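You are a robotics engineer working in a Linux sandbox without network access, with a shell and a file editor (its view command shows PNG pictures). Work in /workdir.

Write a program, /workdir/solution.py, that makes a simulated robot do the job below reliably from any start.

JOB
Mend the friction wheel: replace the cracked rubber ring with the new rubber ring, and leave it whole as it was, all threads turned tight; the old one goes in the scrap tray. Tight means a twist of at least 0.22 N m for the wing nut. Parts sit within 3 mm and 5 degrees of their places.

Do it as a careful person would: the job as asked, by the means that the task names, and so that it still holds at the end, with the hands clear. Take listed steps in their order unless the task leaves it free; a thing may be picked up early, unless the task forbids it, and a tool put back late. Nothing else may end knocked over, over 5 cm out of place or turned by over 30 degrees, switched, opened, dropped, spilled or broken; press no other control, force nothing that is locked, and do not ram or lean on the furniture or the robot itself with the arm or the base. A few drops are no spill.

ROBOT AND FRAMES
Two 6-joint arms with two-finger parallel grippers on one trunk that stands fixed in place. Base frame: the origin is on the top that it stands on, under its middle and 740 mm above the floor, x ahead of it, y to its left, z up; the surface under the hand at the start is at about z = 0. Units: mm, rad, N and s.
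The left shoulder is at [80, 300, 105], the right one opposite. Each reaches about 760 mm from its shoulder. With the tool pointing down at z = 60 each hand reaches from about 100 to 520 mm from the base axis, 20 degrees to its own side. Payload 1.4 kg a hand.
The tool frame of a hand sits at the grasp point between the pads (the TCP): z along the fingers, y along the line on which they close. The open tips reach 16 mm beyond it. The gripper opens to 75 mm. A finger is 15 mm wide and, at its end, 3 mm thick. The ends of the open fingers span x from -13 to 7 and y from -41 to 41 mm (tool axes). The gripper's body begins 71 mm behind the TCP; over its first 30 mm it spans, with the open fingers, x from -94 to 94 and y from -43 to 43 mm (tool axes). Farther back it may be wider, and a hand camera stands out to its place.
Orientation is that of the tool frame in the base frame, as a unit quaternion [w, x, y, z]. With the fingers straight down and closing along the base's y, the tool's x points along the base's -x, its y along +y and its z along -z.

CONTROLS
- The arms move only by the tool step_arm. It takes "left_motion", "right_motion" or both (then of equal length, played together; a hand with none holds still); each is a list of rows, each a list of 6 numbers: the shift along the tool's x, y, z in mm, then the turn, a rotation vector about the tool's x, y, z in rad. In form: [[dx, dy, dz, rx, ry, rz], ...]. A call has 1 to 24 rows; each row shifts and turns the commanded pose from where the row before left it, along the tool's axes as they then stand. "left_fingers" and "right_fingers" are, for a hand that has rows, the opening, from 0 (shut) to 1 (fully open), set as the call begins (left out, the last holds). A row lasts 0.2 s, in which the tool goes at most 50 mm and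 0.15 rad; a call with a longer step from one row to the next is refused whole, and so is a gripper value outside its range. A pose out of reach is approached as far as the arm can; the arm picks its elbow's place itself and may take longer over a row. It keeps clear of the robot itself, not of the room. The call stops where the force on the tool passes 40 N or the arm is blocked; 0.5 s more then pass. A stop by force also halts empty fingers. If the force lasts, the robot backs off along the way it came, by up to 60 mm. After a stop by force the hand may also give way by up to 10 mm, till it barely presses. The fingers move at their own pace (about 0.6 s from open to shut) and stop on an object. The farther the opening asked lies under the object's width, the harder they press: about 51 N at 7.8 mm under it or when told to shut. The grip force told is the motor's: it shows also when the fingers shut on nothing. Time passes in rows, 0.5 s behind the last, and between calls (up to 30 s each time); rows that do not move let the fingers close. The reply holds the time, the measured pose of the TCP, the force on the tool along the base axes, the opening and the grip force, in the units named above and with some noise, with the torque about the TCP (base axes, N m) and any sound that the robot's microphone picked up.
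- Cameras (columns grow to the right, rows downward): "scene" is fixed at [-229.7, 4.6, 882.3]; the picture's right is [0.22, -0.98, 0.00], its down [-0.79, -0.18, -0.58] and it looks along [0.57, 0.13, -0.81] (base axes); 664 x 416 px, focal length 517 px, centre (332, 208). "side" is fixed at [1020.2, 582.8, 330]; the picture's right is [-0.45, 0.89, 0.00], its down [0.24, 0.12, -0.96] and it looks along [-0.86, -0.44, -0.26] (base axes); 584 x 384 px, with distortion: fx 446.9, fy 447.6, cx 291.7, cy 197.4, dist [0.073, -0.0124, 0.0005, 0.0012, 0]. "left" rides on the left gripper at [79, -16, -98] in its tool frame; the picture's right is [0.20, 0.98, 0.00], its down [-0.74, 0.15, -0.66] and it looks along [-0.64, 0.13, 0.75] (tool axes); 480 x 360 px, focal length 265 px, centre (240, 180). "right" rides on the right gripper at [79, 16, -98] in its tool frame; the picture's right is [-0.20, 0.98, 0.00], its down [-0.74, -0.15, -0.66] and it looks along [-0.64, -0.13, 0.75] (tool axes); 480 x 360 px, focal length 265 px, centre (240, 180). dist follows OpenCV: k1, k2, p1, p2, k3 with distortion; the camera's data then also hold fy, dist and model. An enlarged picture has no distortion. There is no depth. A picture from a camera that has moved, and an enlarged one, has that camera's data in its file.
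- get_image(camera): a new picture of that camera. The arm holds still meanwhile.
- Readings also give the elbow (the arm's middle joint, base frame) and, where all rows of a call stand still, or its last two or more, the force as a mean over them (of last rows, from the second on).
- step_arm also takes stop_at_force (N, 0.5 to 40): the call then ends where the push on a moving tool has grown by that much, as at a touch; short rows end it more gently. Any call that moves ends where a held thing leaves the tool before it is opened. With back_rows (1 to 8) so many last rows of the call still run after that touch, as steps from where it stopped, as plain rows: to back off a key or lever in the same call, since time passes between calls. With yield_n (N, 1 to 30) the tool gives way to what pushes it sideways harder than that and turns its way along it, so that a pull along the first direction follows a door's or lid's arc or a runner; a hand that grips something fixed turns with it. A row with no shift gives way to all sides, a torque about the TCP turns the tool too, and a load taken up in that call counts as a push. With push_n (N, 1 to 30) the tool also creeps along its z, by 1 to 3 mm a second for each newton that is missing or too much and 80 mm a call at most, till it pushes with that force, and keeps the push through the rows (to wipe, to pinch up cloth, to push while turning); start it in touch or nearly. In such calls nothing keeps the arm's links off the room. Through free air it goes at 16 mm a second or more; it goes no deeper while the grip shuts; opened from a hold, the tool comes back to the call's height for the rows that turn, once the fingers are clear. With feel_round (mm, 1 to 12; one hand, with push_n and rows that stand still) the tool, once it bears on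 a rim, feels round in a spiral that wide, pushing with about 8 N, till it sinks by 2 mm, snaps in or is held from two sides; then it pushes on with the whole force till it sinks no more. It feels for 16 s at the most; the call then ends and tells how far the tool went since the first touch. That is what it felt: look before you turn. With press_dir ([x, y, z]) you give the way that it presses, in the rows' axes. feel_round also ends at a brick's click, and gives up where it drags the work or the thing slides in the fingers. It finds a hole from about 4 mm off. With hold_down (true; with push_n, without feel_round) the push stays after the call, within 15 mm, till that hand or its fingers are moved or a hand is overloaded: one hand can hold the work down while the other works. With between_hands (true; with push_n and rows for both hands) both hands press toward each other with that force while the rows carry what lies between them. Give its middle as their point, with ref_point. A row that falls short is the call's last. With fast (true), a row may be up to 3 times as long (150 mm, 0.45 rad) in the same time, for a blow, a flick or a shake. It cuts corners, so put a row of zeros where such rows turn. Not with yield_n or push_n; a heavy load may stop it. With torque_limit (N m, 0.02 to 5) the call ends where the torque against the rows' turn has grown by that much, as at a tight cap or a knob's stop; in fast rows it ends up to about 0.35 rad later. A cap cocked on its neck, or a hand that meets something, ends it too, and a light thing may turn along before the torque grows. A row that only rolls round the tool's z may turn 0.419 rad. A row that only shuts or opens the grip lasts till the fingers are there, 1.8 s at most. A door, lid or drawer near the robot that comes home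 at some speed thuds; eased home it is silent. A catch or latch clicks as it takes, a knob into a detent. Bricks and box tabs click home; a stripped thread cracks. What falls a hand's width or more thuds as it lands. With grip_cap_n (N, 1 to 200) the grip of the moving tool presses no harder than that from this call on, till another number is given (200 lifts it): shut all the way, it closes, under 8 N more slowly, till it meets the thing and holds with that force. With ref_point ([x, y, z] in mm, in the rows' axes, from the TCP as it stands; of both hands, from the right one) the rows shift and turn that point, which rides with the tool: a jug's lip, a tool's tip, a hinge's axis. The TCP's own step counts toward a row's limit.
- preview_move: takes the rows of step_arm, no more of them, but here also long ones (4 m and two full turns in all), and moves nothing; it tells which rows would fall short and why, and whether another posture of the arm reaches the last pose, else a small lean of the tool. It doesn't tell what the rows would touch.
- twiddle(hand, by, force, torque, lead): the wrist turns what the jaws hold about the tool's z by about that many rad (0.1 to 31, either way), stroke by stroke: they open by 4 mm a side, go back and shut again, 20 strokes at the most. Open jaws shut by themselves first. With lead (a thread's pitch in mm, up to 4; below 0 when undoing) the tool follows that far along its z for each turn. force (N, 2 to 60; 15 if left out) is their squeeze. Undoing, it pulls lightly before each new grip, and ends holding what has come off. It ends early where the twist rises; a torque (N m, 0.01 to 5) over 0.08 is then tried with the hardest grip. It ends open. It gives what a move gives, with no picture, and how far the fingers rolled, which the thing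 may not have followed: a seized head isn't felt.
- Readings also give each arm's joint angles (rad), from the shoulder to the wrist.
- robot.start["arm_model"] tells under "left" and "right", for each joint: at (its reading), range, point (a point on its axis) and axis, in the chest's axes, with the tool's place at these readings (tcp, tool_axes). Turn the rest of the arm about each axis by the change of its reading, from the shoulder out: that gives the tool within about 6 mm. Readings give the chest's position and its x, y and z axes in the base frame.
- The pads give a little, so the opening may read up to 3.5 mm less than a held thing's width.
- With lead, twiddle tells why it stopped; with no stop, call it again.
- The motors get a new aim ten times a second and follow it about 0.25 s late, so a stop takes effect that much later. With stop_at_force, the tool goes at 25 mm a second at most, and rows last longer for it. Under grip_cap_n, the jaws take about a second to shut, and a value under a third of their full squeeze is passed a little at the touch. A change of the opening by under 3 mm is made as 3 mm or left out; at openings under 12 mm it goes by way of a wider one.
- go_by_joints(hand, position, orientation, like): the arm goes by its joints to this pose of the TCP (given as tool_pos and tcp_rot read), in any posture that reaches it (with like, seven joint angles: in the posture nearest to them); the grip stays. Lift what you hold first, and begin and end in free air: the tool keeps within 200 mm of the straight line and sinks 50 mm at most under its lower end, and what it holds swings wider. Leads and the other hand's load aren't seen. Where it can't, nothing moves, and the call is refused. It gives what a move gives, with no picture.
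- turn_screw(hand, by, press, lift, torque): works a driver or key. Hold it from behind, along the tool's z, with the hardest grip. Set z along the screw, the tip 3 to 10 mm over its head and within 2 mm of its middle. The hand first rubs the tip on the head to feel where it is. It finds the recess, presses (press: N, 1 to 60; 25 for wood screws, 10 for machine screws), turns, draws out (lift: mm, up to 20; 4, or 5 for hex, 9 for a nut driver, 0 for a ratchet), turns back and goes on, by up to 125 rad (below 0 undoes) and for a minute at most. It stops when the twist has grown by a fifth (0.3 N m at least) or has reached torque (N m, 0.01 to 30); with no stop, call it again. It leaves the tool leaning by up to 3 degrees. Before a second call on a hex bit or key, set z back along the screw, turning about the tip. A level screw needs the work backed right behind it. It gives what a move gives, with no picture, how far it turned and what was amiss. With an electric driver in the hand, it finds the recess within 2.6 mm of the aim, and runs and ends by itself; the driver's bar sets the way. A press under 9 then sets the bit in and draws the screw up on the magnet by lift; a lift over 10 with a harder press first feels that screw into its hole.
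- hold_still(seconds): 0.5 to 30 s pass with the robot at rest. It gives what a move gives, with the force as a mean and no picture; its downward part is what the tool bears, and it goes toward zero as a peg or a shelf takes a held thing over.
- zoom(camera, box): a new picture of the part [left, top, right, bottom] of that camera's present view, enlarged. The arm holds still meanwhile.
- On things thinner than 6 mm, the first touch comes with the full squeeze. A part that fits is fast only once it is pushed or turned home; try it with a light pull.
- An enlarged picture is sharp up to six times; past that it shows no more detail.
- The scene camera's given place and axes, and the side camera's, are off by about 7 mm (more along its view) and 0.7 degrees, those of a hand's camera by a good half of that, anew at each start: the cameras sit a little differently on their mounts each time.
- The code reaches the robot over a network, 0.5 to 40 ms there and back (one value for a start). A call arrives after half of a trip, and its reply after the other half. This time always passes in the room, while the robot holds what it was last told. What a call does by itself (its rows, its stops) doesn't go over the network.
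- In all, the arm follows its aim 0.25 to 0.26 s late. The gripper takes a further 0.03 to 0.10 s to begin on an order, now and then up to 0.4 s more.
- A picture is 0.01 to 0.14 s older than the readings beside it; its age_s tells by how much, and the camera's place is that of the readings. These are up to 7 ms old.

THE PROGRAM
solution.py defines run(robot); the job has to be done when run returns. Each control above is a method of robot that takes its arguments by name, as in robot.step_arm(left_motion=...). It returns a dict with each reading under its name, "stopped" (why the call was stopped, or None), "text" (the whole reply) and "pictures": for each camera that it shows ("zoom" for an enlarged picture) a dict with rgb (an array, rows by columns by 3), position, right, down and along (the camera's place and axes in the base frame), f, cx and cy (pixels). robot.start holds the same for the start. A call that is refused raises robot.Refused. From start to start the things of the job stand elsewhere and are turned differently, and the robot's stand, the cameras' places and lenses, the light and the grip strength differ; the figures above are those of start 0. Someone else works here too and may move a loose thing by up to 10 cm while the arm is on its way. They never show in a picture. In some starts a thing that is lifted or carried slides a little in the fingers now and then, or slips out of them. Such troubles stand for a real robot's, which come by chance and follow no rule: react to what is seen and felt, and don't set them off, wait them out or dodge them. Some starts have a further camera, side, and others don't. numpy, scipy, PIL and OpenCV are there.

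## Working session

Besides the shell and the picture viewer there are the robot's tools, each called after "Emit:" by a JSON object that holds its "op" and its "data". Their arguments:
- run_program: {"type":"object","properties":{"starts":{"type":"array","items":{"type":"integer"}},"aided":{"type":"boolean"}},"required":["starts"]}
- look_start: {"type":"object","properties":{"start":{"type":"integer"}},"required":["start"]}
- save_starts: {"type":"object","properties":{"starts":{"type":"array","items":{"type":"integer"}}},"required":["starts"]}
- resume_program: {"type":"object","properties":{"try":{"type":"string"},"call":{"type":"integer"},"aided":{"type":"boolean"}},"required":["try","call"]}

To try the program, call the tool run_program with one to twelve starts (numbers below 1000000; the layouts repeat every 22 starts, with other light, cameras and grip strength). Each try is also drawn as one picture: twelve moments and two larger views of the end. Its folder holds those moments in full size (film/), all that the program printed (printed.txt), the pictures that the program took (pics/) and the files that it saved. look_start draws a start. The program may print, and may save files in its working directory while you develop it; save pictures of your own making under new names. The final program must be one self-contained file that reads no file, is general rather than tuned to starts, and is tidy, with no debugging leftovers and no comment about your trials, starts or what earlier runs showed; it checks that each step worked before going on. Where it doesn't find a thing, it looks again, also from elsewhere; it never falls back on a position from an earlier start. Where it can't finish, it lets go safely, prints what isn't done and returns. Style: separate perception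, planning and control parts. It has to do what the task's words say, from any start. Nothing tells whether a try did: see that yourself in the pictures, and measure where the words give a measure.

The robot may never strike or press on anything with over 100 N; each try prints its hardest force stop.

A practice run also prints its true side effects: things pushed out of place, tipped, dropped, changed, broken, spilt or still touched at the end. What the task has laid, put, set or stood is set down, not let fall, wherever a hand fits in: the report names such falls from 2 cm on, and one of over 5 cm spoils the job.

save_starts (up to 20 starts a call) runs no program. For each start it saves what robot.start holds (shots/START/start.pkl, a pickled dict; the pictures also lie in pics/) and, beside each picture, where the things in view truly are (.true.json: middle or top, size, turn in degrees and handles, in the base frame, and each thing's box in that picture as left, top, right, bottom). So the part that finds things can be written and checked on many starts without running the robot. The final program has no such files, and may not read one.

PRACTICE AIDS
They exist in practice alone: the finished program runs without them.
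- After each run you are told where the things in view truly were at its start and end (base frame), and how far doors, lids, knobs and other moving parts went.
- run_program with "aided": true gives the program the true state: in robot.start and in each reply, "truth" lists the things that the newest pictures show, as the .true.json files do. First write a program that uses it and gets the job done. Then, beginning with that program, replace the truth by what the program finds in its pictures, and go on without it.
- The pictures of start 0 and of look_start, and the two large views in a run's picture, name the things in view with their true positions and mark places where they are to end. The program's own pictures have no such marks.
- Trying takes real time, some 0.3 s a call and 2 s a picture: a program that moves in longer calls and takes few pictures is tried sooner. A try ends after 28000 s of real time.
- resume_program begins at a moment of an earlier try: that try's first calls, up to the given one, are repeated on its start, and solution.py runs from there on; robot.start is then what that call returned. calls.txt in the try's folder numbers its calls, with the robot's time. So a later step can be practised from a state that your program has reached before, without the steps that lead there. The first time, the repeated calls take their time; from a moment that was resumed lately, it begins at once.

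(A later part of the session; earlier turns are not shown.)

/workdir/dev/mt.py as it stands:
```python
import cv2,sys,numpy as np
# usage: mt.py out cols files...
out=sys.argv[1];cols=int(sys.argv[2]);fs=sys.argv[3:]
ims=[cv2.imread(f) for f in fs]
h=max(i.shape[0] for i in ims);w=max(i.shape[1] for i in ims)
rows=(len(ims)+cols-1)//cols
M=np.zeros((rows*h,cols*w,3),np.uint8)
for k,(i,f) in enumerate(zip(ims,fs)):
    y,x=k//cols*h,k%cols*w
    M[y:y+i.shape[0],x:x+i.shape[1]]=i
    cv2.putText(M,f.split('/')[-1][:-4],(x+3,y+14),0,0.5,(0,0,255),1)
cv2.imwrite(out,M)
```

View /workdir/dev/a.png

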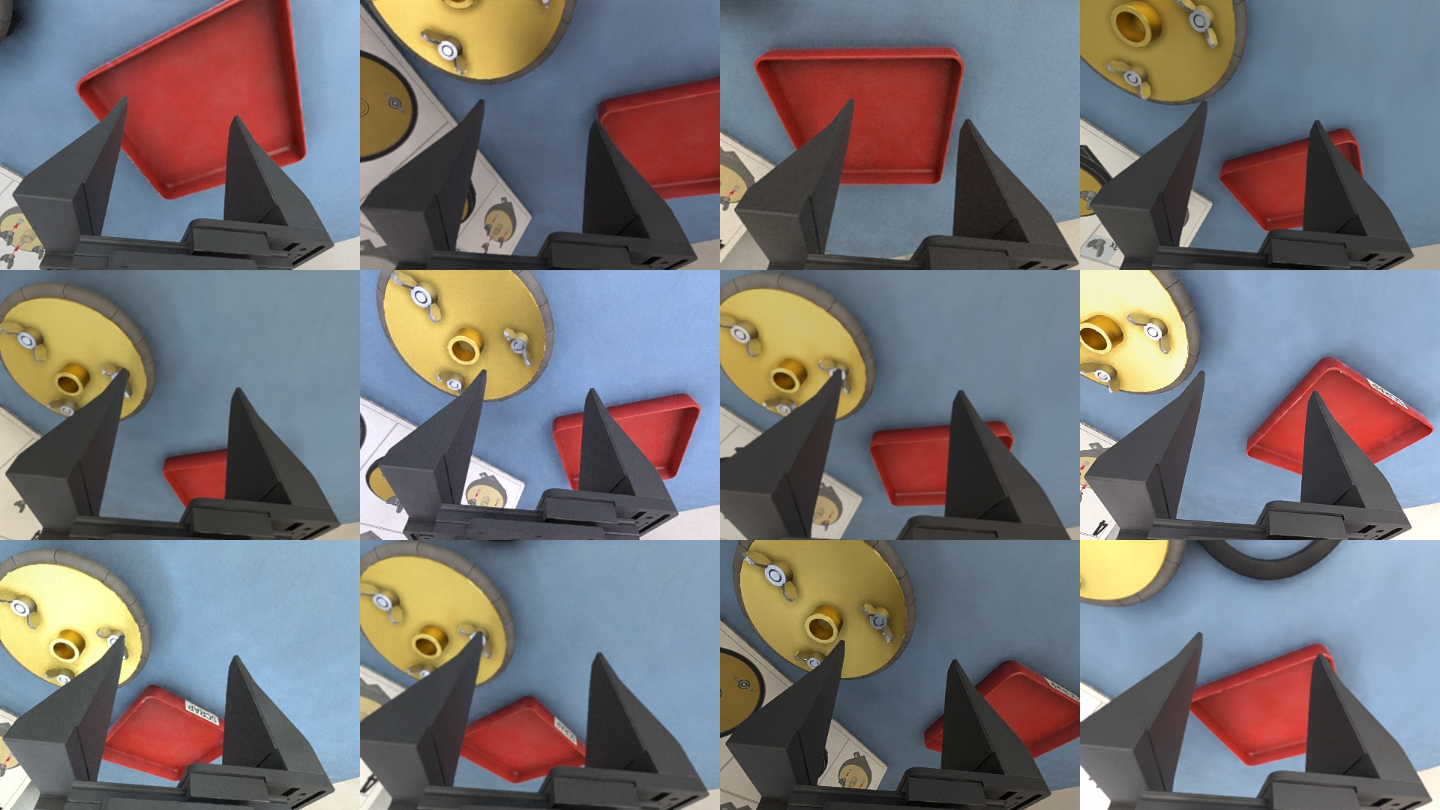

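```bash
cd /workdir; cat > dev/head.py <<'E'
import numpy as np, pickle, cv2
from scipy.spatial.transform import Rotation as Rot
np.set_printoptions(precision=2,suppress=True,linewidth=200)
def R_of(q): return Rot.from_quat([q[1],q[2],q[3],q[0]]).as_matrix()
def down(yaw, pitch=0.0, roll=0.0):
    return Rot.from_euler('z',yaw).as_matrix()@Rot.from_euler('y',-pitch).as_matrix()@Rot.from_euler('x',roll).as_matrix()@np.diag([-1.,1,-1])
def proj(p,X):
    d=np.asarray(X,float)-p['position']
    z=d@p['along']
    return np.stack([p['cx']+p['f']*(d@p['right'])/z,p['cy']+p['f']*(d@p['down'])/z],-1)
class Rec:
    def __init__(s,robot): s.r=robot; s.log=[('start',{},robot.start)]; s.start=robot.start; s.Refused=robot.Refused; s.last=robot.start
    def __getattr__(s,n):
        def f(**k):
            r=getattr(s.r,n)(**k); s.log.append((n,k,r))
            if 'left_tool_pos' in r: s.last=r
            return r
        return f
    def save(s): pickle.dump(s.log,open('log.pkl','wb'))
def go(rb,h,p,R,fix=1,step=30,**k):
    p=np.array(p,float)
    for it in range(1+fix):
        p0=np.array(rb.last[h+'_tool_pos']);R0=R_of(rb.last[h+'_tcp_rot'])
        rv=Rot.from_matrix(R0.T@R).as_rotvec()
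        if it and np.linalg.norm(p-p0)<1.5: break
        n=int(max(1,np.ceil(np.linalg.norm(p-p0)/step),np.ceil(np.linalg.norm(rv)/0.14)))
        rows=[];Rk=R0
        for i in range(n):
            rows.append([float(x) for x in list(Rk.T@(p-p0)/n)+list(rv/n)]); Rk=Rk@Rot.from_rotvec(rv/n).as_matrix()
        r=rb.step_arm(**{h+'_motion':rows},**k)
        ex=[l for l in r['text'].split('\n') if 'reach' in l]
        print('cmd',p,'err',np.array(r[h+'_tool_pos'])-p,'rot',np.degrees(Rot.from_matrix(R_of(r[h+'_tcp_rot'])@R.T).as_rotvec()),r[h+'_contact_force'],r['t'],r['stopped'],ex)
        if r['stopped']: break
    return r
def run(robot):
    rb=Rec(robot)
    try: main(rb)
    finally: rb.save()
E
cat > dev/e1.py <<'E'
def main(rb):
    T={t['name']:t for t in rb.start['truth']}
    W=np.array(T['clamp plate']['centre']); h='left' if W[1]>0 else 'right'
    sg=1 if h=='left' else -1
    go(rb,h,[280,sg*320,120],down(0))
    for o in [1,0.7,0.45,0.2,0.0,1.0]:
        rb.step_arm(**{h+'_motion':[[0]*6]*3,h+'_fingers':o})
        rb.get_image(camera=h)
        rb.zoom(camera=h,box=[140,80,340,230])
    go(rb,h,[W[0],W[1],125],down(0),**{h+'_fingers':0.55})
    az=np.arctan2(W[1]-sg*300,W[0]-60)
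    for yaw,z,off,pitch in [(0,125,0,0),(0,100,0,0),(0,100,20,0),(0.7,100,0,0),(1.4,100,0,0),(1.9,100,0,0),(0.7,110,20,0),(0,110,20,0),(-0.7,110,0,0),(-1.4,100,0,0),(-1.9,100,0,0),(-0.7,100,0,0),(0,100,0,0),(0,120,0,0.3),(0,100,0,-0.25),(0,100,0,0)]:
        a=az+yaw
        go(rb,h,[W[0]+off*np.cos(a),W[1]+off*np.sin(a),z],down(a,pitch),fix=0)
        rb.get_image(camera=h)
        rb.zoom(camera=h,box=[80,0,400,240])
E
cat dev/head.py dev/e1.py > solution.py
```

```text
(no output)
```

Emit:
{"op": "run_program", "data": {"starts": [14,4,21,1], "aided": true}}

```text
start 14: the program ran to its end; ended at 40 s after 70 calls; force stops 0; side effects: none; picture: runs/005_start14/film.png
truly, at the start (base frame, mm): new rubber ring middle [207.0, -81.0, 8.0], turned 91.0 degrees; clamp plate middle [332.0, 92.0, 56.0], turned -135.0 degrees; wing nut middle [301.0, 60.0, 59.0], turned -135.0 degrees; wing nut middle [376.0, 80.0, 59.0], turned -135.0 degrees; wing nut middle [321.0, 135.0, 59.0], turned -135.0 degrees; cracked rubber ring middle [332.0, 92.0, 38.0], turned -135.0 degrees; scrap top [599.0, 260.0, 4.0], turned -146.0 degrees; scrap tray middle [599.0, 260.0, 15.0], turned -146.0 degrees; leaflet middle [624.0, -67.0, 133.0], turned -137.0 degrees
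truly, at the end (base frame, mm): new rubber ring middle [207.0, -81.0, 8.0], turned 91.0 degrees; clamp plate middle [332.0, 92.0, 56.0], turned -135.0 degrees; wing nut middle [301.0, 60.0, 59.0], turned -135.0 degrees; wing nut middle [376.0, 80.0, 59.0], turned -135.0 degrees; wing nut middle [321.0, 135.0, 59.0], turned -135.0 degrees; cracked rubber ring middle [332.0, 92.0, 38.0], turned -135.0 degrees; scrap top [599.0, 260.0, 4.0], turned -146.0 degrees; scrap tray middle [599.0, 260.0, 15.0], turned -146.0 degrees; leaflet middle [624.0, -67.0, 133.0], turned -137.0 degrees
cmd [280. 320. 120.] err [-0.7 -0.9 -1.4] rot [-0.23  0.46  0.11] [2.1, 0.0, -0.1] 1.7 None []
cmd [280. 320. 120.] err [-0.7 -0.4 -0.6] rot [0.11 0.11 0.11] [0.4, -0.7, 0.3] 2.5 None []
cmd [332.  92. 125.] err [0.3 1.4 2.2] rot [-0.34 -0.34 -0.23] [-2.5, 1.2, -0.7] 13.3 None []
cmd [332.  92. 125.] err [ 0.7 -0.2 -0.1] rot [-0.34 -0.11  0.23] [-1.1, 0.4, -0.2] 14.1 None []
cmd [332.  92. 125.] err [ 1.5  0.1 -0.2] rot [ 0.65 -0.22  0.68] [1.9, -1.7, 0.6] 15.6 None []
cmd [332.  92. 100.] err [-0.4  0.1 -2.4] rot [ 0.62  0.4  -0.15] [1.9, -1.7, 1.1] 16.4 None []
cmd [347.89  79.85 100.  ] err [ 0.71 -0.95  3.5 ] rot [-0.29 -0.87 -0.3 ] [-2.0, 2.0, -0.7] 17.3 None []
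cmd [332.  92. 100.] err [-0.9  0.1 -3.1] rot [ 0.2   1.15 -0.52] [1.6, -1.9, -0.6] 19.1 None []
cmd [332.  92. 100.] err [-1.4 -0.7  0. ] rot [0.11 0.04 0.16] [1.5, -1.4, 0.4] 20.9 None []
cmd [332.  92. 100.] err [1.6 0.2 0.4] rot [-0.28 -0.2  -0.01] [1.9, -1.0, 0.4] 22.4 None []
cmd [351.98  92.94 110.  ] err [0.52 2.36 2.5 ] rot [-0.22 -0.46  0.62] [-2.0, 1.9, -1.8] 24.9 None []
cmd [347.89  79.85 110.  ] err [-0.99 -1.85 -0.6 ] rot [-0.15 -0.07 -0.04] [0.1, -0.6, 0.3] 26.8 None []
cmd [332.  92. 110.] err [-0.4  1.9 -2.7] rot [0.56 0.88 0.1 ] [-1.1, 1.4, -1.4] 28.4 None []
cmd [332.  92. 100.] err [-0.1 -0.4  1.2] rot [ 0.04 -0.51 -0.28] [0.8, -0.7, 0.3] 30.3 None []
cmd [332.  92. 100.] err [ 0.6 -1.1  0.5] rot [ 0.08  0.14 -0.13] [1.2, -2.4, 0.6] 31.8 None []
cmd [332.  92. 100.] err [-1.3 -0.2  0.8] rot [-0.52 -0.46 -0.4 ] [-2.3, 1.8, -1.9] 34.3 None []
cmd [332.  92. 100.] err [-0.3 -1.1 -0.3] rot [ 0.11 -0.04 -0.04] [-2.8, 1.2, -0.3] 36.1 None []
cmd [332.  92. 120.] err [ 1.1  0.8 -0.9] rot [0.31 0.35 0.28] [1.0, -1.1, 0.8] 37.4 None []
cmd [332.  92. 100.] err [1.2 0.9 5.5] rot [-4.2  -4.92  0.14] [-1.0, 1.5, -1.1] 38.9 None ['left hand out of reach, approached as far as the arm can: row 4 (row 4: joint 4 at its end (1 is at the shoulder); short by 3.0 mm and 0.087 rad)']
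cmd [332.  92. 100.] err [-0.4 -0.8 -3. ] rot [0.77 0.83 0.06] [3.8, -1.0, 0.3] 39.7 None []

start 4: the program ran to its end; ended at 39 s after 70 calls; force stops 0; side effects: none; picture: runs/005_start4/film.png
truly, at the start (base frame, mm): new rubber ring middle [200.0, 57.0, 8.0], turned -154.0 degrees; clamp plate middle [438.0, 198.0, 56.0], turned -135.0 degrees; wing nut middle [407.0, 166.0, 59.0], turned -135.0 degrees; wing nut middle [482.0, 186.0, 59.0], turned -135.0 degrees; wing nut middle [427.0, 241.0, 59.0], turned -135.0 degrees; cracked rubber ring middle [438.0, 198.0, 38.0], turned -135.0 degrees; scrap top [661.0, 441.0, 4.0], turned -151.0 degrees; scrap tray middle [661.0, 441.0, 15.0], turned -151.0 degrees; leaflet middle [612.0, -21.0, 133.0], turned -144.0 degrees
truly, at the end (base frame, mm): new rubber ring middle [200.0, 57.0, 8.0], turned -154.0 degrees; clamp plate middle [438.0, 198.0, 56.0], turned -135.0 degrees; wing nut middle [407.0, 166.0, 59.0], turned -135.0 degrees; wing nut middle [482.0, 186.0, 59.0], turned -135.0 degrees; wing nut middle [427.0, 241.0, 59.0], turned -135.0 degrees; cracked rubber ring middle [438.0, 198.0, 38.0], turned -135.0 degrees; scrap top [661.0, 441.0, 4.0], turned -151.0 degrees; leaflet middle [612.0, -21.0, 133.0], turned -144.0 degrees; scrap tray middle [661.0, 441.0, 15.0], turned -151.0 degrees
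cmd [280. 320. 120.] err [ 1.5 -0.9 -0.7] rot [-0.23  0.    0.23] [1.8, -1.2, 0.7] 1.5 None []
cmd [280. 320. 120.] err [ 0.2 -0.4  0. ] rot [ 0.    0.   -0.11] [0.2, -0.7, -0.8] 2.3 None []
cmd [438. 198. 125.] err [-3.6  0.3  0.7] rot [-0.11 -0.34 -0.34] [-2.5, 0.6, -2.3] 12.9 None []
cmd [438. 198. 125.] err [-3.1  0.4  0.8] rot [-0.23 -0.46 -0.34] [-1.0, 0.0, -1.4] 13.7 None ['left hand out of reach, approached as far as the arm can: row 1 (row 1: joint 4 at its end (1 is at the shoulder); short by 5.0 mm and 0.017 rad)']
cmd [438. 198. 125.] err [-2.6  0.8 -1.5] rot [ 0.04 -0.58  0.62] [-3.1, 0.1, -1.2] 14.6 None []
cmd [438. 198. 100.] err [ 1.5 -1.1  2.6] rot [ 0.06  0.45 -0.3 ] [-3.3, 2.2, -1.6] 15.4 None []
cmd [457.31 192.79 100.  ] err [ 1.29 -1.09 -1.2 ] rot [ 0.11 -0.02 -0.19] [3.9, -0.4, 1.5] 16.5 None []
cmd [438. 198. 100.] err [-0.3  0.1 -3.8] rot [0.15 0.39 0.06] [2.2, -0.2, 1.1] 18.3 None []
cmd [438. 198. 100.] err [ 0.3 -0.9  0.2] rot [-0.03 -0.16 -0.28] [3.7, -0.5, 1.9] 20.0 None []
cmd [438. 198. 100.] err [0.4 1.  0.3] rot [-0.01  0.32  0.13] [2.3, -0.3, 0.8] 21.4 None []
cmd [456.13 206.45 110.  ] err [-0.23  2.75  3.1 ] rot [-0.27 -0.88  0.54] [-3.3, 0.4, -0.3] 23.8 None []
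cmd [457.31 192.79 110.  ] err [-2.51  8.11  0.2 ] rot [-0.32 -0.65 20.49] [-0.2, 0.2, 0.1] 25.3 None ['left hand out of reach, approached as far as the arm can: row 4 (row 4: joint 4 at its end (1 is at the shoulder); short by 4.0 mm and 0.122 rad)']
cmd [438. 198. 110.] err [-0.2 -1.2 -3.4] rot [0.07 0.87 0.08] [0.9, -1.1, -0.2] 27.6 None []
cmd [438. 198. 100.] err [-0.3  1.5 -0.4] rot [-0.16  0.01 -0.2 ] [-1.1, 0.7, -0.5] 29.4 None []
cmd [438. 198. 100.] err [ 0.  -1.  -0.2] rot [ 0.1   0.05 -0.09] [-2.2, 0.5, -1.2] 30.9 None []
cmd [438. 198. 100.] err [-0.2 -1.1  3. ] rot [-0.33 -1.12 -0.33] [0.1, 0.5, -0.2] 33.3 None []
cmd [438. 198. 100.] err [-0.7 -0.3  0.7] rot [ 0.16  0.33 -0.41] [-5.2, 0.9, -1.5] 35.4 None []
cmd [438. 198. 120.] err [ 2.2 -0.2 -2. ] rot [0.17 0.24 0.36] [1.7, -0.8, 2.0] 36.7 None []
cmd [438. 198. 100.] err [-1.4  1.8  7.4] rot [ -3.1  -12.19   0.49] [0.0, 0.8, 0.1] 37.9 None ['left hand out of reach, approached as far as the arm can: row 3 (row 3: joint 4 at its end (1 is at the shoulder); short by 1.0 mm and 0.07 rad)']
cmd [438. 198. 100.] err [-0.4  0.5 -3. ] rot [0.2  0.67 0.04] [3.5, -1.7, 0.4] 38.9 None []

start 21: the program ran to its end; ended at 39 s after 70 calls; force stops 0; side effects: none; picture: runs/005_start21/film.png
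truly, at the start (base frame, mm): new rubber ring middle [558.0, -378.0, 8.0], turned 67.0 degrees; clamp plate middle [368.0, -127.0, 56.0], turned -45.0 degrees; wing nut middle [400.0, -159.0, 59.0], turned -45.0 degrees; wing nut middle [379.0, -84.0, 59.0], turned -45.0 degrees; wing nut middle [324.0, -139.0, 59.0], turned -45.0 degrees; cracked rubber ring middle [368.0, -127.0, 38.0], turned -45.0 degrees; scrap top [260.0, 81.0, 4.0], turned -35.0 degrees; scrap tray middle [260.0, 81.0, 15.0], turned -35.0 degrees; leaflet middle [625.0, 66.0, 133.0], turned -49.0 degrees
truly, at the end (base frame, mm): new rubber ring middle [558.0, -378.0, 8.0], turned 67.0 degrees; clamp plate middle [368.0, -127.0, 56.0], turned -45.0 degrees; wing nut middle [400.0, -159.0, 59.0], turned -45.0 degrees; wing nut middle [379.0, -84.0, 59.0], turned -45.0 degrees; wing nut middle [324.0, -139.0, 59.0], turned -45.0 degrees; cracked rubber ring middle [368.0, -127.0, 38.0], turned -45.0 degrees; scrap top [260.0, 81.0, 4.0], turned -35.0 degrees; scrap tray middle [260.0, 81.0, 15.0], turned -35.0 degrees; leaflet middle [625.0, 66.0, 133.0], turned -49.0 degrees
cmd [ 280. -320.  120.] err [1.9 2.3 1. ] rot [ 0.23  0.34 -0.34] [2.6, 1.2, 1.8] 1.6 None []
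cmd [ 280. -320.  120.] err [-1.5 -1.  -0.4] rot [0.23 0.11 0.11] [0.3, 0.6, 0.5] 2.4 None []
cmd [ 368. -127.  125.] err [-0.3  1.6  0.3] rot [ 0.46 -0.23  0.46] [-1.7, -0.9, -0.3] 13.1 None []
cmd [ 368. -127.  125.] err [ 0.2 -0.3  0.2] rot [-0.34  0.11 -0.23] [-3.0, -1.2, -0.8] 13.8 None []
cmd [ 368. -127.  125.] err [-0.3 -1.7  0. ] rot [-0.14  0.08 -0.5 ] [-1.1, -1.4, -0.6] 15.2 None []
cmd [ 368. -127.  100.] err [2.  0.9 2.2] rot [ 0.2  -0.3  -0.25] [3.1, 0.8, 1.6] 15.9 None []
cmd [ 385.44 -117.21  100.  ] err [-2.64 -0.29 -1.4 ] rot [-0.17  0.19  0.22] [-3.2, -2.2, -2.4] 16.7 None []
cmd [ 368. -127.  100.] err [ 1.7  0.  -2.6] rot [-0.17  0.44  0.21] [1.8, 2.0, 0.8] 18.3 None []
cmd [ 368. -127.  100.] err [-0.3 -1.1  0. ] rot [-0.16 -0.03  0.09] [1.3, 0.5, 0.4] 19.9 None []
cmd [ 368. -127.  100.] err [-1.1  1.6 -0.5] rot [ 0.17 -0.19 -0.02] [2.7, 1.5, 1.0] 21.2 None []
cmd [ 375.03 -108.28  110.  ] err [-0.23  0.68  2.9 ] rot [ 0.2  -0.28  0.37] [1.4, 1.7, 1.1] 23.6 None []
cmd [ 385.44 -117.21  110.  ] err [ 0.16 -0.39 -0.6 ] rot [0.08 0.14 0.11] [-3.2, -2.2, -1.5] 25.6 None []
cmd [ 368. -127.  110.] err [ 0.5  0.9 -2.2] rot [-0.22  0.14 -0.12] [3.3, 2.2, 1.3] 27.6 None []
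cmd [ 368. -127.  100.] err [-1.8 -1.6  0.2] rot [-0.21  0.35 -0.04] [-2.9, -1.4, -0.6] 29.3 None []
cmd [ 368. -127.  100.] err [ 2.  -0.3  0.3] rot [ 0.26 -0.22 -0.16] [2.2, 1.2, 0.9] 30.7 None []
cmd [ 368. -127.  100.] err [-0.5  0.3  2.8] rot [ 0.07 -0.47 -0.35] [-1.8, -0.7, -0.7] 33.1 None []
cmd [ 368. -127.  100.] err [ 0.8 -0.8 -0.7] rot [-0.06  0.22 -0.14] [-0.6, -0.4, 0.3] 34.9 None []
cmd [ 368. -127.  120.] err [ 1.1  1.6 -1.7] rot [-0.09  0.29  0.19] [1.9, 1.0, 0.7] 36.2 None []
cmd [ 368. -127.  100.] err [-1.8 -0.8  5. ] rot [ 3.28 -6.23  0.31] [-1.4, -0.5, 0.4] 37.6 None ['right hand out of reach, approached as far as the arm can: row 4 (row 4: joint 4 at its end (1 is at the shoulder); short by 3.0 mm and 0.122 rad)']
cmd [ 368. -127.  100.] err [-0.5  0.1 -3. ] rot [-0.26  0.53  0.  ] [3.9, 1.8, 1.0] 38.5 None []

start 1: the program ran to its end; ended at 36 s after 70 calls; force stops 0; side effects: none; picture: runs/005_start1/film.png
truly, at the start (base frame, mm): new rubber ring middle [145.0, 78.0, 8.0], turned -43.0 degrees; clamp plate middle [332.0, 233.0, 56.0], turned -135.0 degrees; wing nut middle [301.0, 202.0, 59.0], turned -135.0 degrees; wing nut middle [376.0, 222.0, 59.0], turned -135.0 degrees; wing nut middle [321.0, 277.0, 59.0], turned -135.0 degrees; cracked rubber ring middle [332.0, 233.0, 38.0], turned -135.0 degrees; scrap top [473.0, 499.0, 4.0], turned -155.0 degrees; leaflet middle [591.0, 147.0, 133.0], turned -149.0 degrees; scrap tray middle [473.0, 499.0, 15.0], turned -155.0 degrees
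truly, at the end (base frame, mm): new rubber ring middle [145.0, 78.0, 8.0], turned -43.0 degrees; clamp plate middle [332.0, 233.0, 56.0], turned -135.0 degrees; wing nut middle [301.0, 202.0, 59.0], turned -135.0 degrees; wing nut middle [376.0, 222.0, 59.0], turned -135.0 degrees; wing nut middle [321.0, 277.0, 59.0], turned -135.0 degrees; cracked rubber ring middle [332.0, 233.0, 38.0], turned -135.0 degrees; scrap top [473.0, 499.0, 4.0], turned -155.0 degrees; leaflet middle [591.0, 147.0, 133.0], turned -149.0 degrees; scrap tray middle [473.0, 499.0, 15.0], turned -155.0 degrees
cmd [280. 320. 120.] err [ 0.9  0.8 -0.9] rot [0.   0.23 0.  ] [2.5, -0.7, 1.5] 1.5 None []
cmd [280. 320. 120.] err [-0.6  0.4  0.2] rot [ 0.11 -0.23 -0.11] [1.2, 0.4, 0.1] 2.2 None []
cmd [332. 233. 125.] err [-0.4 -0.9  1.3] rot [-0.34 -0.34 -0.23] [-1.5, 0.8, -1.2] 11.8 None []
cmd [332. 233. 125.] err [ 0.1 -0.5  0. ] rot [-0.23  0.    0.11] [-0.7, 0.0, -0.1] 12.5 None []
cmd [332. 233. 125.] err [ 0.   0.4 -0.1] rot [0.26 0.2  0.63] [0.1, 0.3, -0.2] 13.4 None []
cmd [332. 233. 100.] err [0.3 0.  1.9] rot [0.14 0.21 0.06] [1.7, -0.3, 0.3] 14.2 None []
cmd [351.42 228.22 100.  ] err [-2.82 -0.52 -2.2 ] rot [ 0.24  0.09 -0.41] [-1.4, 0.2, -0.4] 14.9 None []
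cmd [332. 233. 100.] err [ 3.2  0.3 -0.8] rot [-0.05  0.22 -0.5 ] [0.4, -0.9, -1.1] 16.6 None []
cmd [332. 233. 100.] err [-0.6 -1.1  0.1] rot [-0.03 -0.16  0.05] [0.9, -0.8, 1.9] 18.4 None []
cmd [332. 233. 100.] err [0.5 0.8 0.5] rot [-0.07 -0.25  0.  ] [1.1, 0.2, 0.0] 19.7 None []
cmd [349.93 241.85 110.  ] err [-1.03  0.65  0.7 ] rot [-0.15 -0.39  0.8 ] [-1.5, 0.2, -0.1] 22.0 None []
cmd [351.42 228.22 110.  ] err [-0.82  0.08 -0.1 ] rot [-0.07  0.35 -0.17] [-1.4, 0.9, -0.9] 23.8 None []
cmd [332. 233. 110.] err [ 1.9 -0.1 -1. ] rot [ 0.31  0.1  -0.06] [1.9, -0.5, 1.9] 25.3 None []
cmd [332. 233. 100.] err [-0.7 -0.4  0.7] rot [0.17 0.32 0.16] [0.5, -0.4, 0.2] 26.9 None []
cmd [332. 233. 100.] err [ 0.6 -0.3 -0.5] rot [-0.3  -0.16 -0.43] [-0.4, 0.6, -1.3] 28.3 None []
cmd [332. 233. 100.] err [-1.6  0.4  1.2] rot [-0.21 -0.41 -0.31] [-0.2, 0.5, -0.2] 30.6 None []
cmd [332. 233. 100.] err [ 0.6 -0.7  0. ] rot [0.03 0.23 0.06] [1.5, -1.2, 0.3] 32.4 None []
cmd [332. 233. 120.] err [0.2 0.4 0. ] rot [0.37 0.35 0.18] [-0.1, 0.6, -1.3] 33.6 None []
cmd [332. 233. 100.] err [-0.8  1.4  0.2] rot [ 0.21 -0.23  0.03] [-2.3, 0.4, -0.6] 35.0 None []
cmd [332. 233. 100.] err [ 1.9 -0.6  0.5] rot [-0.1   0.13  0.06] [2.5, -1.0, 0.6] 36.0 None []
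```

```bash
cd /workdir; ls runs/005_start14 runs/005_start14/pics | tr '\n' ' ' | cut -c1-600; P=runs/005_start21/pics; python3 dev/mt.py dev/a.png 3 $(ls $P/*zoom.png | head -6) $(ls $P/*zoom.png | tail -15 | head -3)
```

```text
runs/005_start14: calls.txt film film.png log.pkl pics printed.txt solution.py  runs/005_start14/pics: 000_left.json 000_left.png 000_right.json 000_right.png 000_scene.json 000_scene.png 000_side.json 000_side.png 004_left.json 004_left.png 005_zoom.json 005_zoom.png 008_left.json 008_left.png 009_zoom.json 009_zoom.png 011_left.json 011_left.png 012_zoom.json 012_zoom.png 014_left.json 014_left.png 015_zoom.json 015_zoom.png 017_left.json 017_left.png 018_zoom.json 018_zoom.png 021_left.json 021_left.png 022_zoom.json 022_zoom.png 026_left.json 026_left.png 027_zoom.json 027_zoom.png 030_lef
```

View /workdir/dev/a.png

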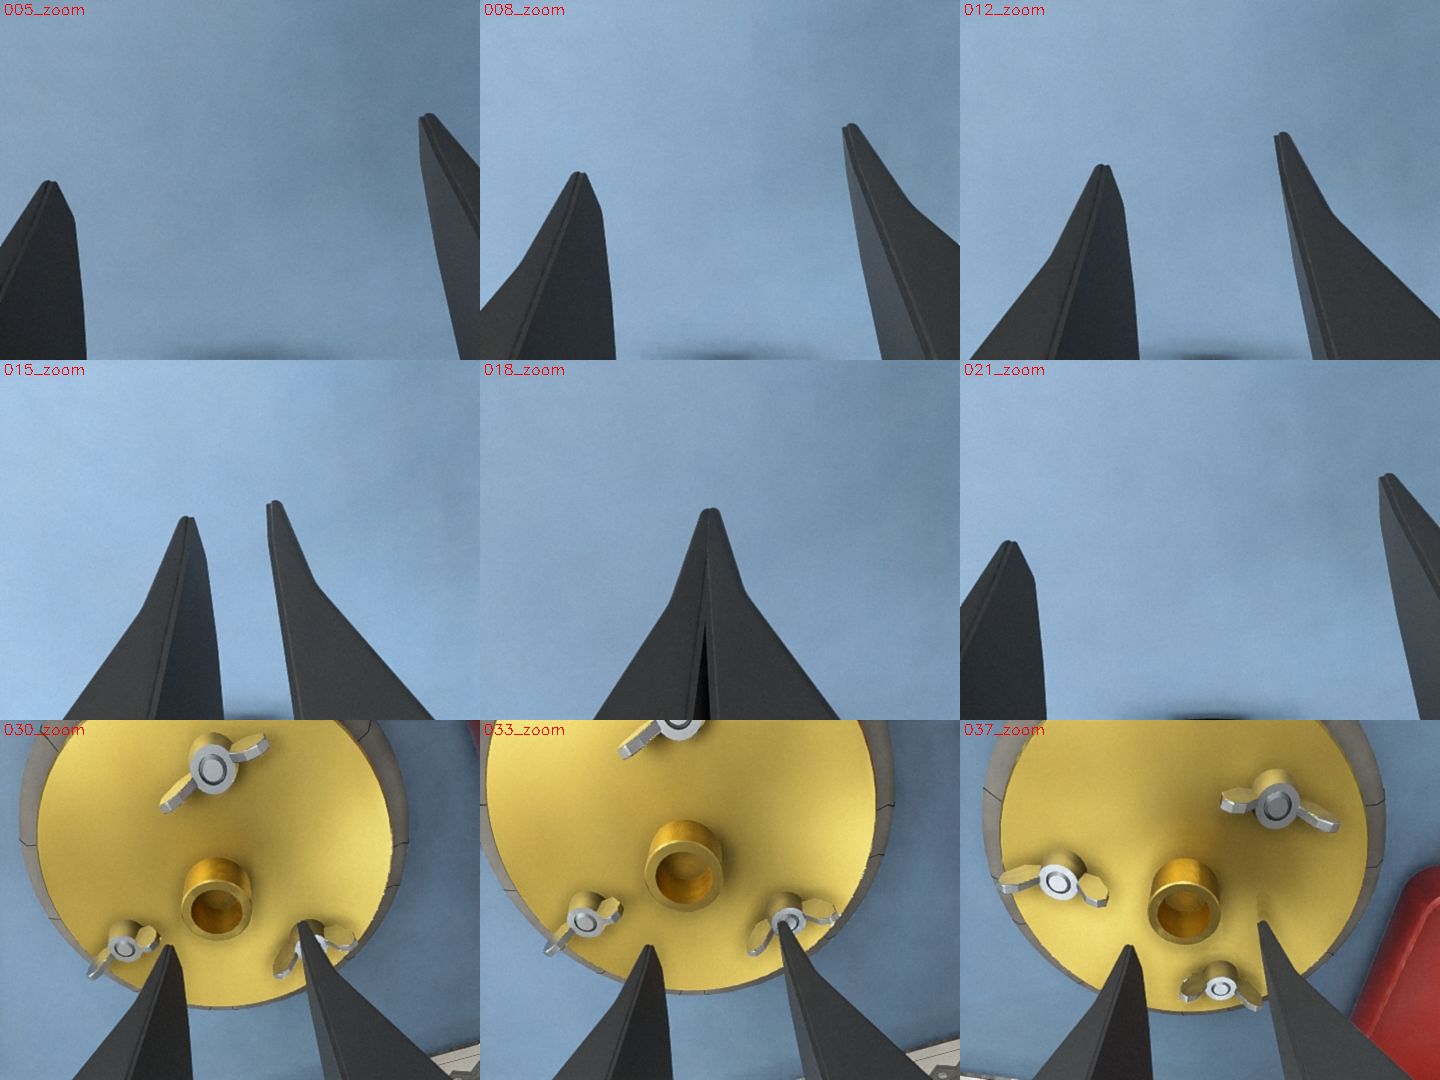

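```bash
cd /workdir; cat > dev/fing.py <<'E'
import pickle,numpy as np,cv2,sys
sys.path.insert(0,'dev')
from head import *
L=pickle.load(open('runs/005_start21/log.pkl','rb'));h='right'
outs=[]
last=None
for n,k,r in L[:22]:
    if h+'_tool_pos' in r: last=r
    if n=='zoom':
        p=r['pictures']['zoom'];R=R_of(last[h+'_tcp_rot']);t=np.array(last[h+'_tool_pos'])
        o=last[h+'_opening']
        print(o,(R.T@(p['position']-t)),p['f'],p['cx'],p['cy'],list(r.keys()))
        if o>70 and len(outs)==0 or 30<o<40:
          for sg in (-1,1):
            xs=np.arange(-30,40,0.125);zs=np.arange(-50,25,0.125)
            X,Z=np.meshgrid(xs,zs)
            P=np.stack([X,np.full_like(X,sg*o/2),Z],-1)@R.T+t
            uv=proj(p,P).astype(np.float32)
            im=cv2.remap(p['rgb'][:,:,::-1],uv[...,0]-.5,uv[...,1]-.5,cv2.INTER_CUBIC)
            im=(255*(im/255.)**0.5).astype(np.uint8)
            for x in range(-30,40,10): cv2.line(im,(int((x+30)*8),0),(int((x+30)*8),600),(0,0,255) if x==0 else (0,160,0),1)
            for z in range(-50,25,10): cv2.line(im,(0,int((z+50)*8)),(600,int((z+50)*8)),(0,0,255) if z==0 else (0,160,0),1)
            outs.append(im)
cv2.imwrite('dev/a.png',np.vstack([np.hstack(outs[:2]),np.hstack(outs[2:4])]))
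E
python3 dev/fing.py
```

```text
75.0 [ 78.65  15.54 -96.13] 636.5 240.0 240.0 ['stopped', 'text', '2.40 times; it has an f, cx and cy of its own', 'truth', 'pictures']
53.0 [ 78.5   15.29 -96.37] 636.5 240.0 240.0 ['stopped', 'text', '2.40 times; it has an f, cx and cy of its own', 'truth', 'pictures']
34.0 [ 78.38  15.35 -96.38] 636.5 240.0 240.0 ['stopped', 'text', '2.40 times; it has an f, cx and cy of its own', 'truth', 'pictures']
15.0 [ 78.48  15.37 -96.12] 636.5 240.0 240.0 ['stopped', 'text', '2.40 times; it has an f, cx and cy of its own', 'truth', 'pictures']
0.0 [ 78.55  15.53 -96.42] 636.5 240.0 240.0 ['stopped', 'text', '2.40 times; it has an f, cx and cy of its own', 'truth', 'pictures']
75.0 [ 78.56  15.53 -96.24] 636.5 240.0 240.0 ['stopped', 'text', '2.40 times; it has an f, cx and cy of its own', 'truth', 'pictures']
```

View /workdir/dev/a.png

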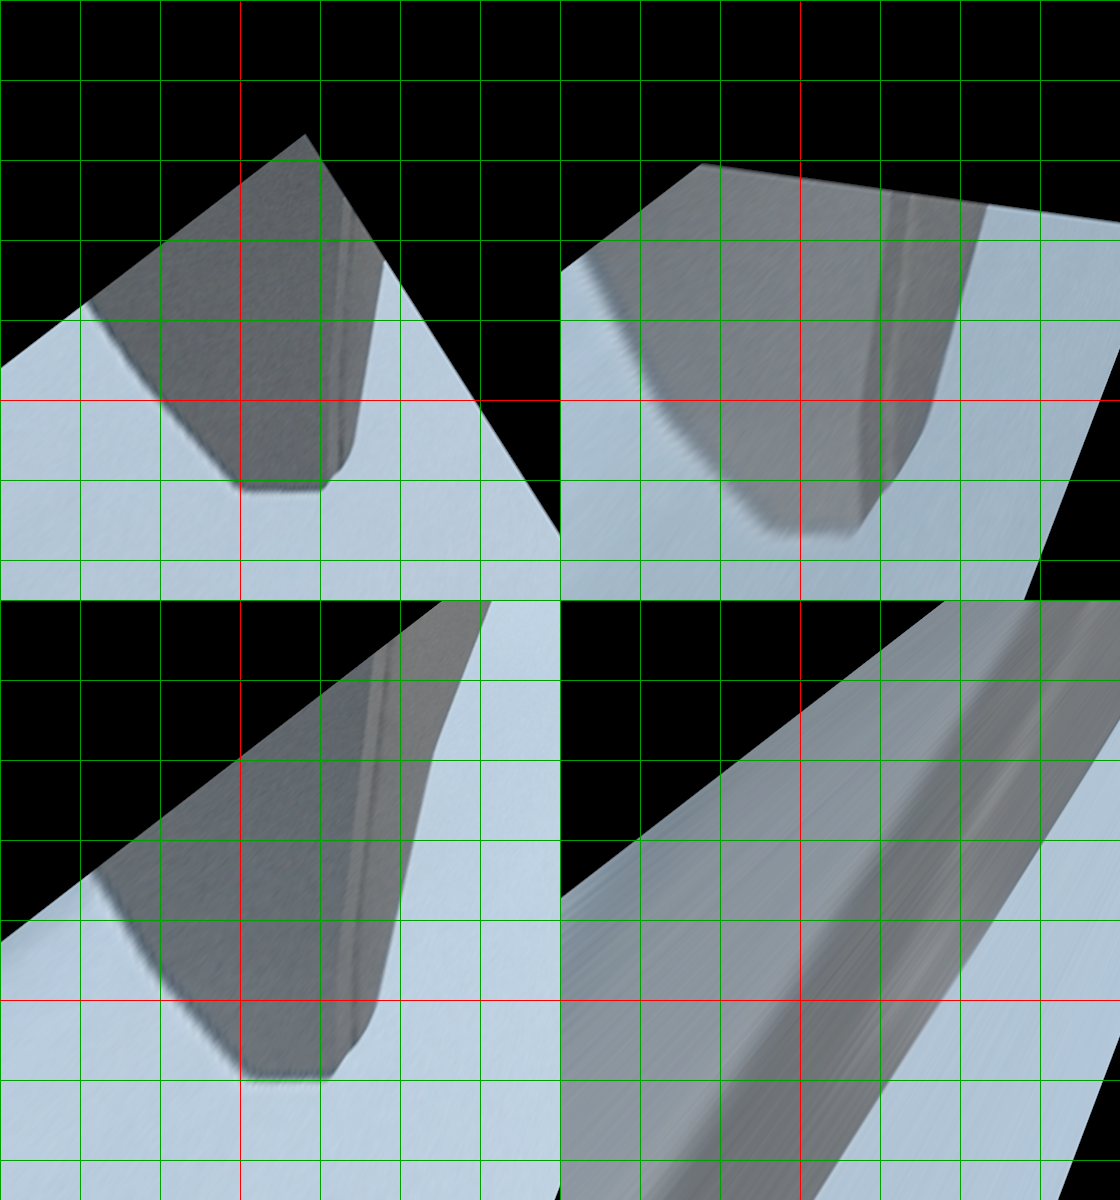

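```bash
cd /workdir; cat > dev/v1.py <<'E'
import pickle,numpy as np,cv2,sys
sys.path.insert(0,'dev')
from head import *
ims=[]
for run,idx in [('005_start14',[7,12]),('005_start4',[8,15]),('005_start1',[9,19])]:
    L=pickle.load(open(f'runs/{run}/log.pkl','rb'))
    Z=[r['pictures']['zoom'] for n,k,r in L if n=='zoom']
    for i in idx:
        im=Z[i]['rgb'].astype(np.float32)
        r,g,b=im[...,0],im[...,1],im[...,2]
        y=(np.minimum(r,g)-b)/(np.maximum(r,g)+20)
        ims.append(np.vstack([Z[i]['rgb'][:,:,::-1],cv2.cvtColor(np.clip(y*250+80,0,255).astype(np.uint8),cv2.COLOR_GRAY2BGR)]))
cv2.imwrite('dev/a.png',np.hstack(ims[::2]))
E
python3 dev/v1.py
```

```text
(no output)
```

View /workdir/dev/a.png

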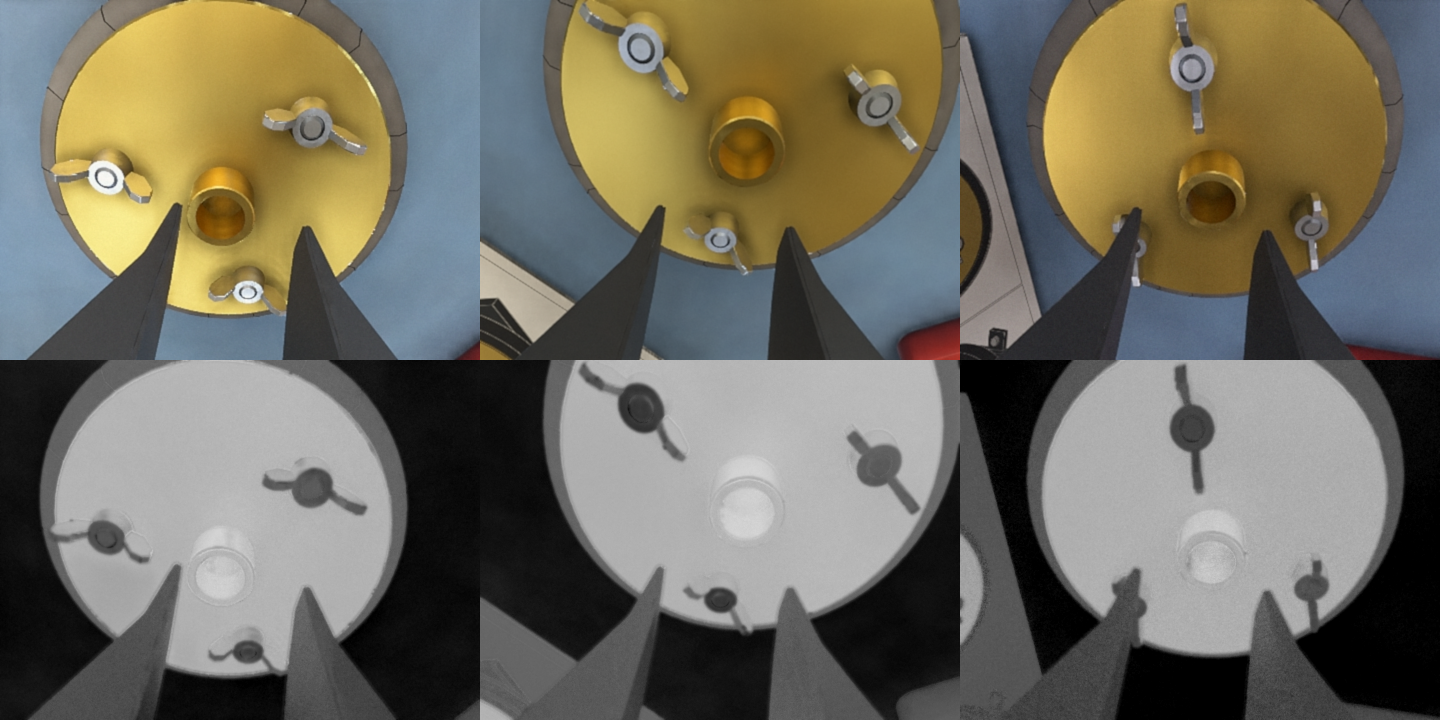

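```bash
cd /workdir; cat > dev/vis0.py <<'E'
import numpy as np,cv2
from scipy.spatial.transform import Rotation as Rot
from scipy.optimize import least_squares
def Tm(R,p):
    T=np.eye(4);T[:3,:3]=R;T[:3,3]=p;return T
def ap(T,P): return P@T[:3,:3].T+T[:3,3]
def inv(T): return Tm(T[:3,:3].T,-T[:3,:3].T@T[:3,3])
def ex(x): return Tm(Rot.from_rotvec(x[3:6]).as_matrix(),x[:3])
def lg(T): return np.r_[T[:3,3],Rot.from_matrix(T[:3,:3]).as_rotvec()]
def camT(p):
    R=np.stack([p['right'],p['down'],p['along']],1); U,_,V=np.linalg.svd(R); return Tm(U@V,p['position'])
def pix(p,Pc): return np.stack([p['cx']-.5+p['f']*Pc[...,0]/Pc[...,2],p['cy']-.5+p['f']*Pc[...,1]/Pc[...,2]],-1)
def rays(p,uv): return np.stack([(uv[...,0]+.5-p['cx'])/p['f'],(uv[...,1]+.5-p['cy'])/p['f'],np.ones(uv.shape[:-1])],-1)
def onplane(p,Tc,uv,z):
    d=rays(p,uv)@Tc[:3,:3].T; return Tc[:3,3]+d*((z-Tc[2,3])/d[...,2])[...,None]
def feats(p):
    im=cv2.GaussianBlur(p['rgb'].astype(np.float32),(0,0),0.7)
    r,g,b=im[...,0],im[...,1],im[...,2]
    return dict(y=(np.minimum(r,g)-b)/(np.maximum(r,g)+20),l=np.log(im.mean(2)+10))
def samp(F,uv):
    sh=uv.shape[:-1];m=uv.reshape(-1,1,2).astype(np.float32)
    return cv2.remap(F,m,None,cv2.INTER_LINEAR,borderMode=cv2.BORDER_CONSTANT,borderValue=float('nan')).reshape(sh) if len(m)<32000 else cv2.remap(F,uv.astype(np.float32),None,cv2.INTER_LINEAR,borderMode=cv2.BORDER_CONSTANT,borderValue=float('nan'))
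def circ(c,r,z,n):
    a=np.arange(n)*2*np.pi/n;u=np.stack([np.cos(a),np.sin(a),0*a],1)
    return np.array([c[0],c[1],z])+r*u,u
def edges(p,F,T,P,U,reach,sign,thr):
    uv=pix(p,ap(T,P));tg=pix(p,ap(T,P+0.1*np.cross([0,0,1.],U)))-uv
    n=np.stack([tg[:,1],-tg[:,0]],1);n/=np.linalg.norm(n,axis=1)[:,None]
    n*=np.sign(((pix(p,ap(T,P+0.1*U))-uv)*n).sum(1))[:,None]
    s=np.arange(-reach-1,reach+1.01,0.5)
    v=samp(F,uv[:,None]+s[None,:,None]*n[:,None])
    g=(v[:,4:]-v[:,:-4]); s=s[2:-2]
    g=np.abs(g) if sign==0 else g*sign
    ok=np.isfinite(g).all(1);g=np.nan_to_num(g)
    k=g.argmax(1);i=np.arange(len(k));ok&=(k>0)&(k<g.shape[1]-1)&(g[i,k]>thr)
    k=np.clip(k,1,g.shape[1]-2);a,b,c=g[i,k-1],g[i,k],g[i,k+1]
    off=s[k]+0.5*0.5*(a-c)/np.minimum(a-2*b+c,-1e-9)
    return ok,uv+off[:,None]*n,n
G=dict(Rp=68,zp=49,Rs=45,zn=59,rn=6.5,zh=67,rh=12.5,ri=9)
def curves(G,yaw=0):
    C=[('rim',)+circ((0,0),G['Rp'],G['zp'],160)+('y',-1,0.08)]
    for k in range(3):
        a=k*2*np.pi/3
        C.append(('nut',)+circ((G['Rs']*np.cos(a),G['Rs']*np.sin(a)),G['rn'],G['zn'],32)+('y',1,0.1))
    C.append(('hub',)+circ((0,0),G['ri'],G['zh'],48)+('l',0,0.1))
    C.append(('hubo',)+circ((0,0),G['rh'],G['zh'],48)+('l',0,0.1))
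    return C
def fit(p,F,T,C,reaches,fm):
    for reach in reaches:
        A=[]
        for ci,(nm,P,U,ft,sg,thr) in enumerate(C):
            ok,e,n=edges(p,F[ft],T,P,U,reach,sg,thr)
            ok&=np.nan_to_num(samp(fm,e),nan=1)<0.1
            A.append((P[ok],e[ok],n[ok],np.full(ok.sum(),ci),np.nonzero(ok)[0]))
        P,e,n,ci,ii=[np.concatenate(x) for x in zip(*A)]
        def res(x): return np.r_[((pix(p,ap(T@ex(x),P))-e)*n).sum(1),x[3:]*10]
        s=least_squares(res,np.zeros(6),loss='cauchy',f_scale=max(0.4,reach/8),x_scale=[1,1,1,.02,.02,.02])
        T=T@ex(s.x)
    return T,(P,e,n,ci,ii,s.fun[:-3])
def wheel(p,W,G=G):
    F=feats(p);Tc=camT(p)
    dark=((F['l']<np.log(90))&(np.abs(F['y'])<0.15)).astype(np.uint8)
    nn,lab=cv2.connectedComponents(cv2.morphologyEx(dark,cv2.MORPH_OPEN,np.ones((3,3))))
    fm=np.isin(lab,[l for l in np.unique(lab[-1]) if l]).astype(np.float32);fm=cv2.dilate(fm,np.ones((7,7)))*0
    m=(F['y']>0.3).astype(np.uint8)
    cs,_=cv2.findContours(m,cv2.RETR_EXTERNAL,cv2.CHAIN_APPROX_NONE)
    c=max(cs,key=cv2.contourArea)[:,0].astype(float)
    X=onplane(p,Tc,c,49)[:,:2]
    best=(0,)
    rng=np.random.default_rng(0)
    for _ in range(300):
        q=X[rng.choice(len(X),3,replace=False)]
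        try: s=np.linalg.solve(np.c_[2*q,np.ones(3)],(q**2).sum(1))
        except: continue
        r=np.sqrt(s[2]+s[0]**2+s[1]**2)
        if 55<r<82:
            k=(np.abs(np.linalg.norm(X-s[:2],axis=1)-r)<1.5).sum()
            if k>best[0]: best=(k,s[:2],r)
    c=np.r_[best[1],49];c=Tc[:3,3]+(c-Tc[:3,3])*G['Rp']/best[2]
    T=inv(Tc)@Tm(np.eye(3),c-[0,0,49])
    T,_=fit(p,F,T,curves(G)[:1],[12,5],fm)
    ys=np.radians(np.arange(-135-20,-135+20,1)) if W[1]>0 else np.radians(np.arange(-65,-25,1))
    D=np.concatenate([circ((45*np.cos(a),45*np.sin(a)),r,59,12)[0] for a in np.arange(3)*2*np.pi/3 for r in (2,5)])
    sc=[np.nanmean(samp(F['y'],pix(p,ap(T@ex(np.r_[0,0,0,0,0,y+np.radians(0)]),D)))) for y in ys]
    T=T@ex(np.r_[0,0,0,0,0,ys[np.argmin(sc)]])
    T,_=fit(p,F,T,curves(G)[:4],[10,5],fm)
    return fit(p,F,T,curves(G),[3,2],fm)
E
cat > dev/ba.py <<'E'
import pickle,sys
sys.path.insert(0,'dev')
from head import *
from vis0 import *
import vis0
data=[]
for run in ['005_start14','005_start4','005_start1','005_start21']:
    L=pickle.load(open(f'runs/{run}/log.pkl','rb'))
    W=np.array([t for t in L[0][2]['truth'] if t['name']=='clamp plate'][0]['centre']);h='left' if W[1]>0 else 'right'
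    Z=[];last=None
    for n,k,r in L:
        if 'left_tool_pos' in r: last=r
        if n in('zoom','get_image'): Z.append((list(r['pictures'].values())[0],last,n))
    for p,last,n in Z[12:]: data.append([run,W,h,p,last,n])
G=dict(vis0.G)
for it in range(3):
    Z=[d for d in data if d[5]=='zoom']
    fits=[wheel(d[3],d[1],G) for d in Z]
    keys=['Rs','zn','rn','zh','rh','ri']
    # joint GN with Schur complement
    Ts=[f[0] for f in fits]
    for inner in range(4):
        H=np.zeros((6,6));g=np.zeros(6);keep=[]
        for d,f,T in zip(Z,fits,Ts):
            P,e,n,ci,ii,_=f[1]
            def res(x):
                G2=dict(G)
                for k,v in zip(keys,x[6:]): G2[k]+=v
                C=curves(G2);P=np.array([C[a][1][b] for a,b in zip(ci,ii)])
                return ((pix(d[3],ap(T@ex(x),P))-e)*n).sum(1)
            r0=res(np.zeros(12));J=np.stack([(res(np.eye(12)[k]*1e-4)-r0)/1e-4 for k in range(12)],1)
            w=1/(1+(r0/0.4)**2);A=J.T@(J*w[:,None]);b=J.T@(w*r0)
            Ai=np.linalg.inv(A[:6,:6]);H+=A[6:,6:]-A[6:,:6]@Ai@A[:6,6:];g+=b[6:]-A[6:,:6]@Ai@b[:6];keep.append((Ai,A[:6,6:],b[:6]))
        dx=-np.linalg.solve(H,g)
        Ts=[T@ex(-Ai@(b+B@dx)) for T,(Ai,B,b) in zip(Ts,keep)]
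        for k,v in zip(keys,dx): G[k]+=v
    print({k:round(float(v),2) for k,v in G.items()},np.median([np.median(np.abs(f[1][5])) for f in fits]))
ims=[]
for d,f in list(zip(Z,fits))[::11]:
    im=d[3]['rgb'][:,:,::-1].copy()
    for e,r in zip(f[1][1],f[1][5]): cv2.circle(im,tuple(int(x*8) for x in e),6,(0,255,0) if abs(r)<0.6 else (0,0,255),-1,cv2.LINE_AA,3)
    ims.append(im)
cv2.imwrite('dev/a.png',np.vstack([np.hstack(ims[:3]),np.hstack(ims[3:6])]))
out=[(d[0],d[1],d[2],d[4],camT(d[3]),wheel(d[3],d[1],G)[0],d[5]) for d in data]
pickle.dump(out,open('dev/poses.pkl','wb'))
E
time python3 dev/ba.py
```

```text
{'Rp': 68.0, 'zp': 49.0, 'Rs': 44.78, 'zn': 59.5, 'rn': 6.81, 'zh': 67.71, 'rh': 12.38, 'ri': 9.17} 0.4284086702155951
{'Rp': 68.0, 'zp': 49.0, 'Rs': 44.83, 'zn': 59.51, 'rn': 6.95, 'zh': 67.69, 'rh': 12.35, 'ri': 9.24} 0.29352780516395816
{'Rp': 68.0, 'zp': 49.0, 'Rs': 44.89, 'zn': 59.44, 'rn': 6.98, 'zh': 67.62, 'rh': 12.37, 'ri': 9.26} 0.24793759363674164/workdir/dev/vis0.py:84: RuntimeWarning: Mean of empty slice
  sc=[np.nanmean(samp(F['y'],pix(p,ap(T@ex(np.r_[0,0,0,0,0,y+np.radians(0)]),D)))) for y in ys]

real	0m55.427s
user	0m54.782s
sys	0m0.964s
```

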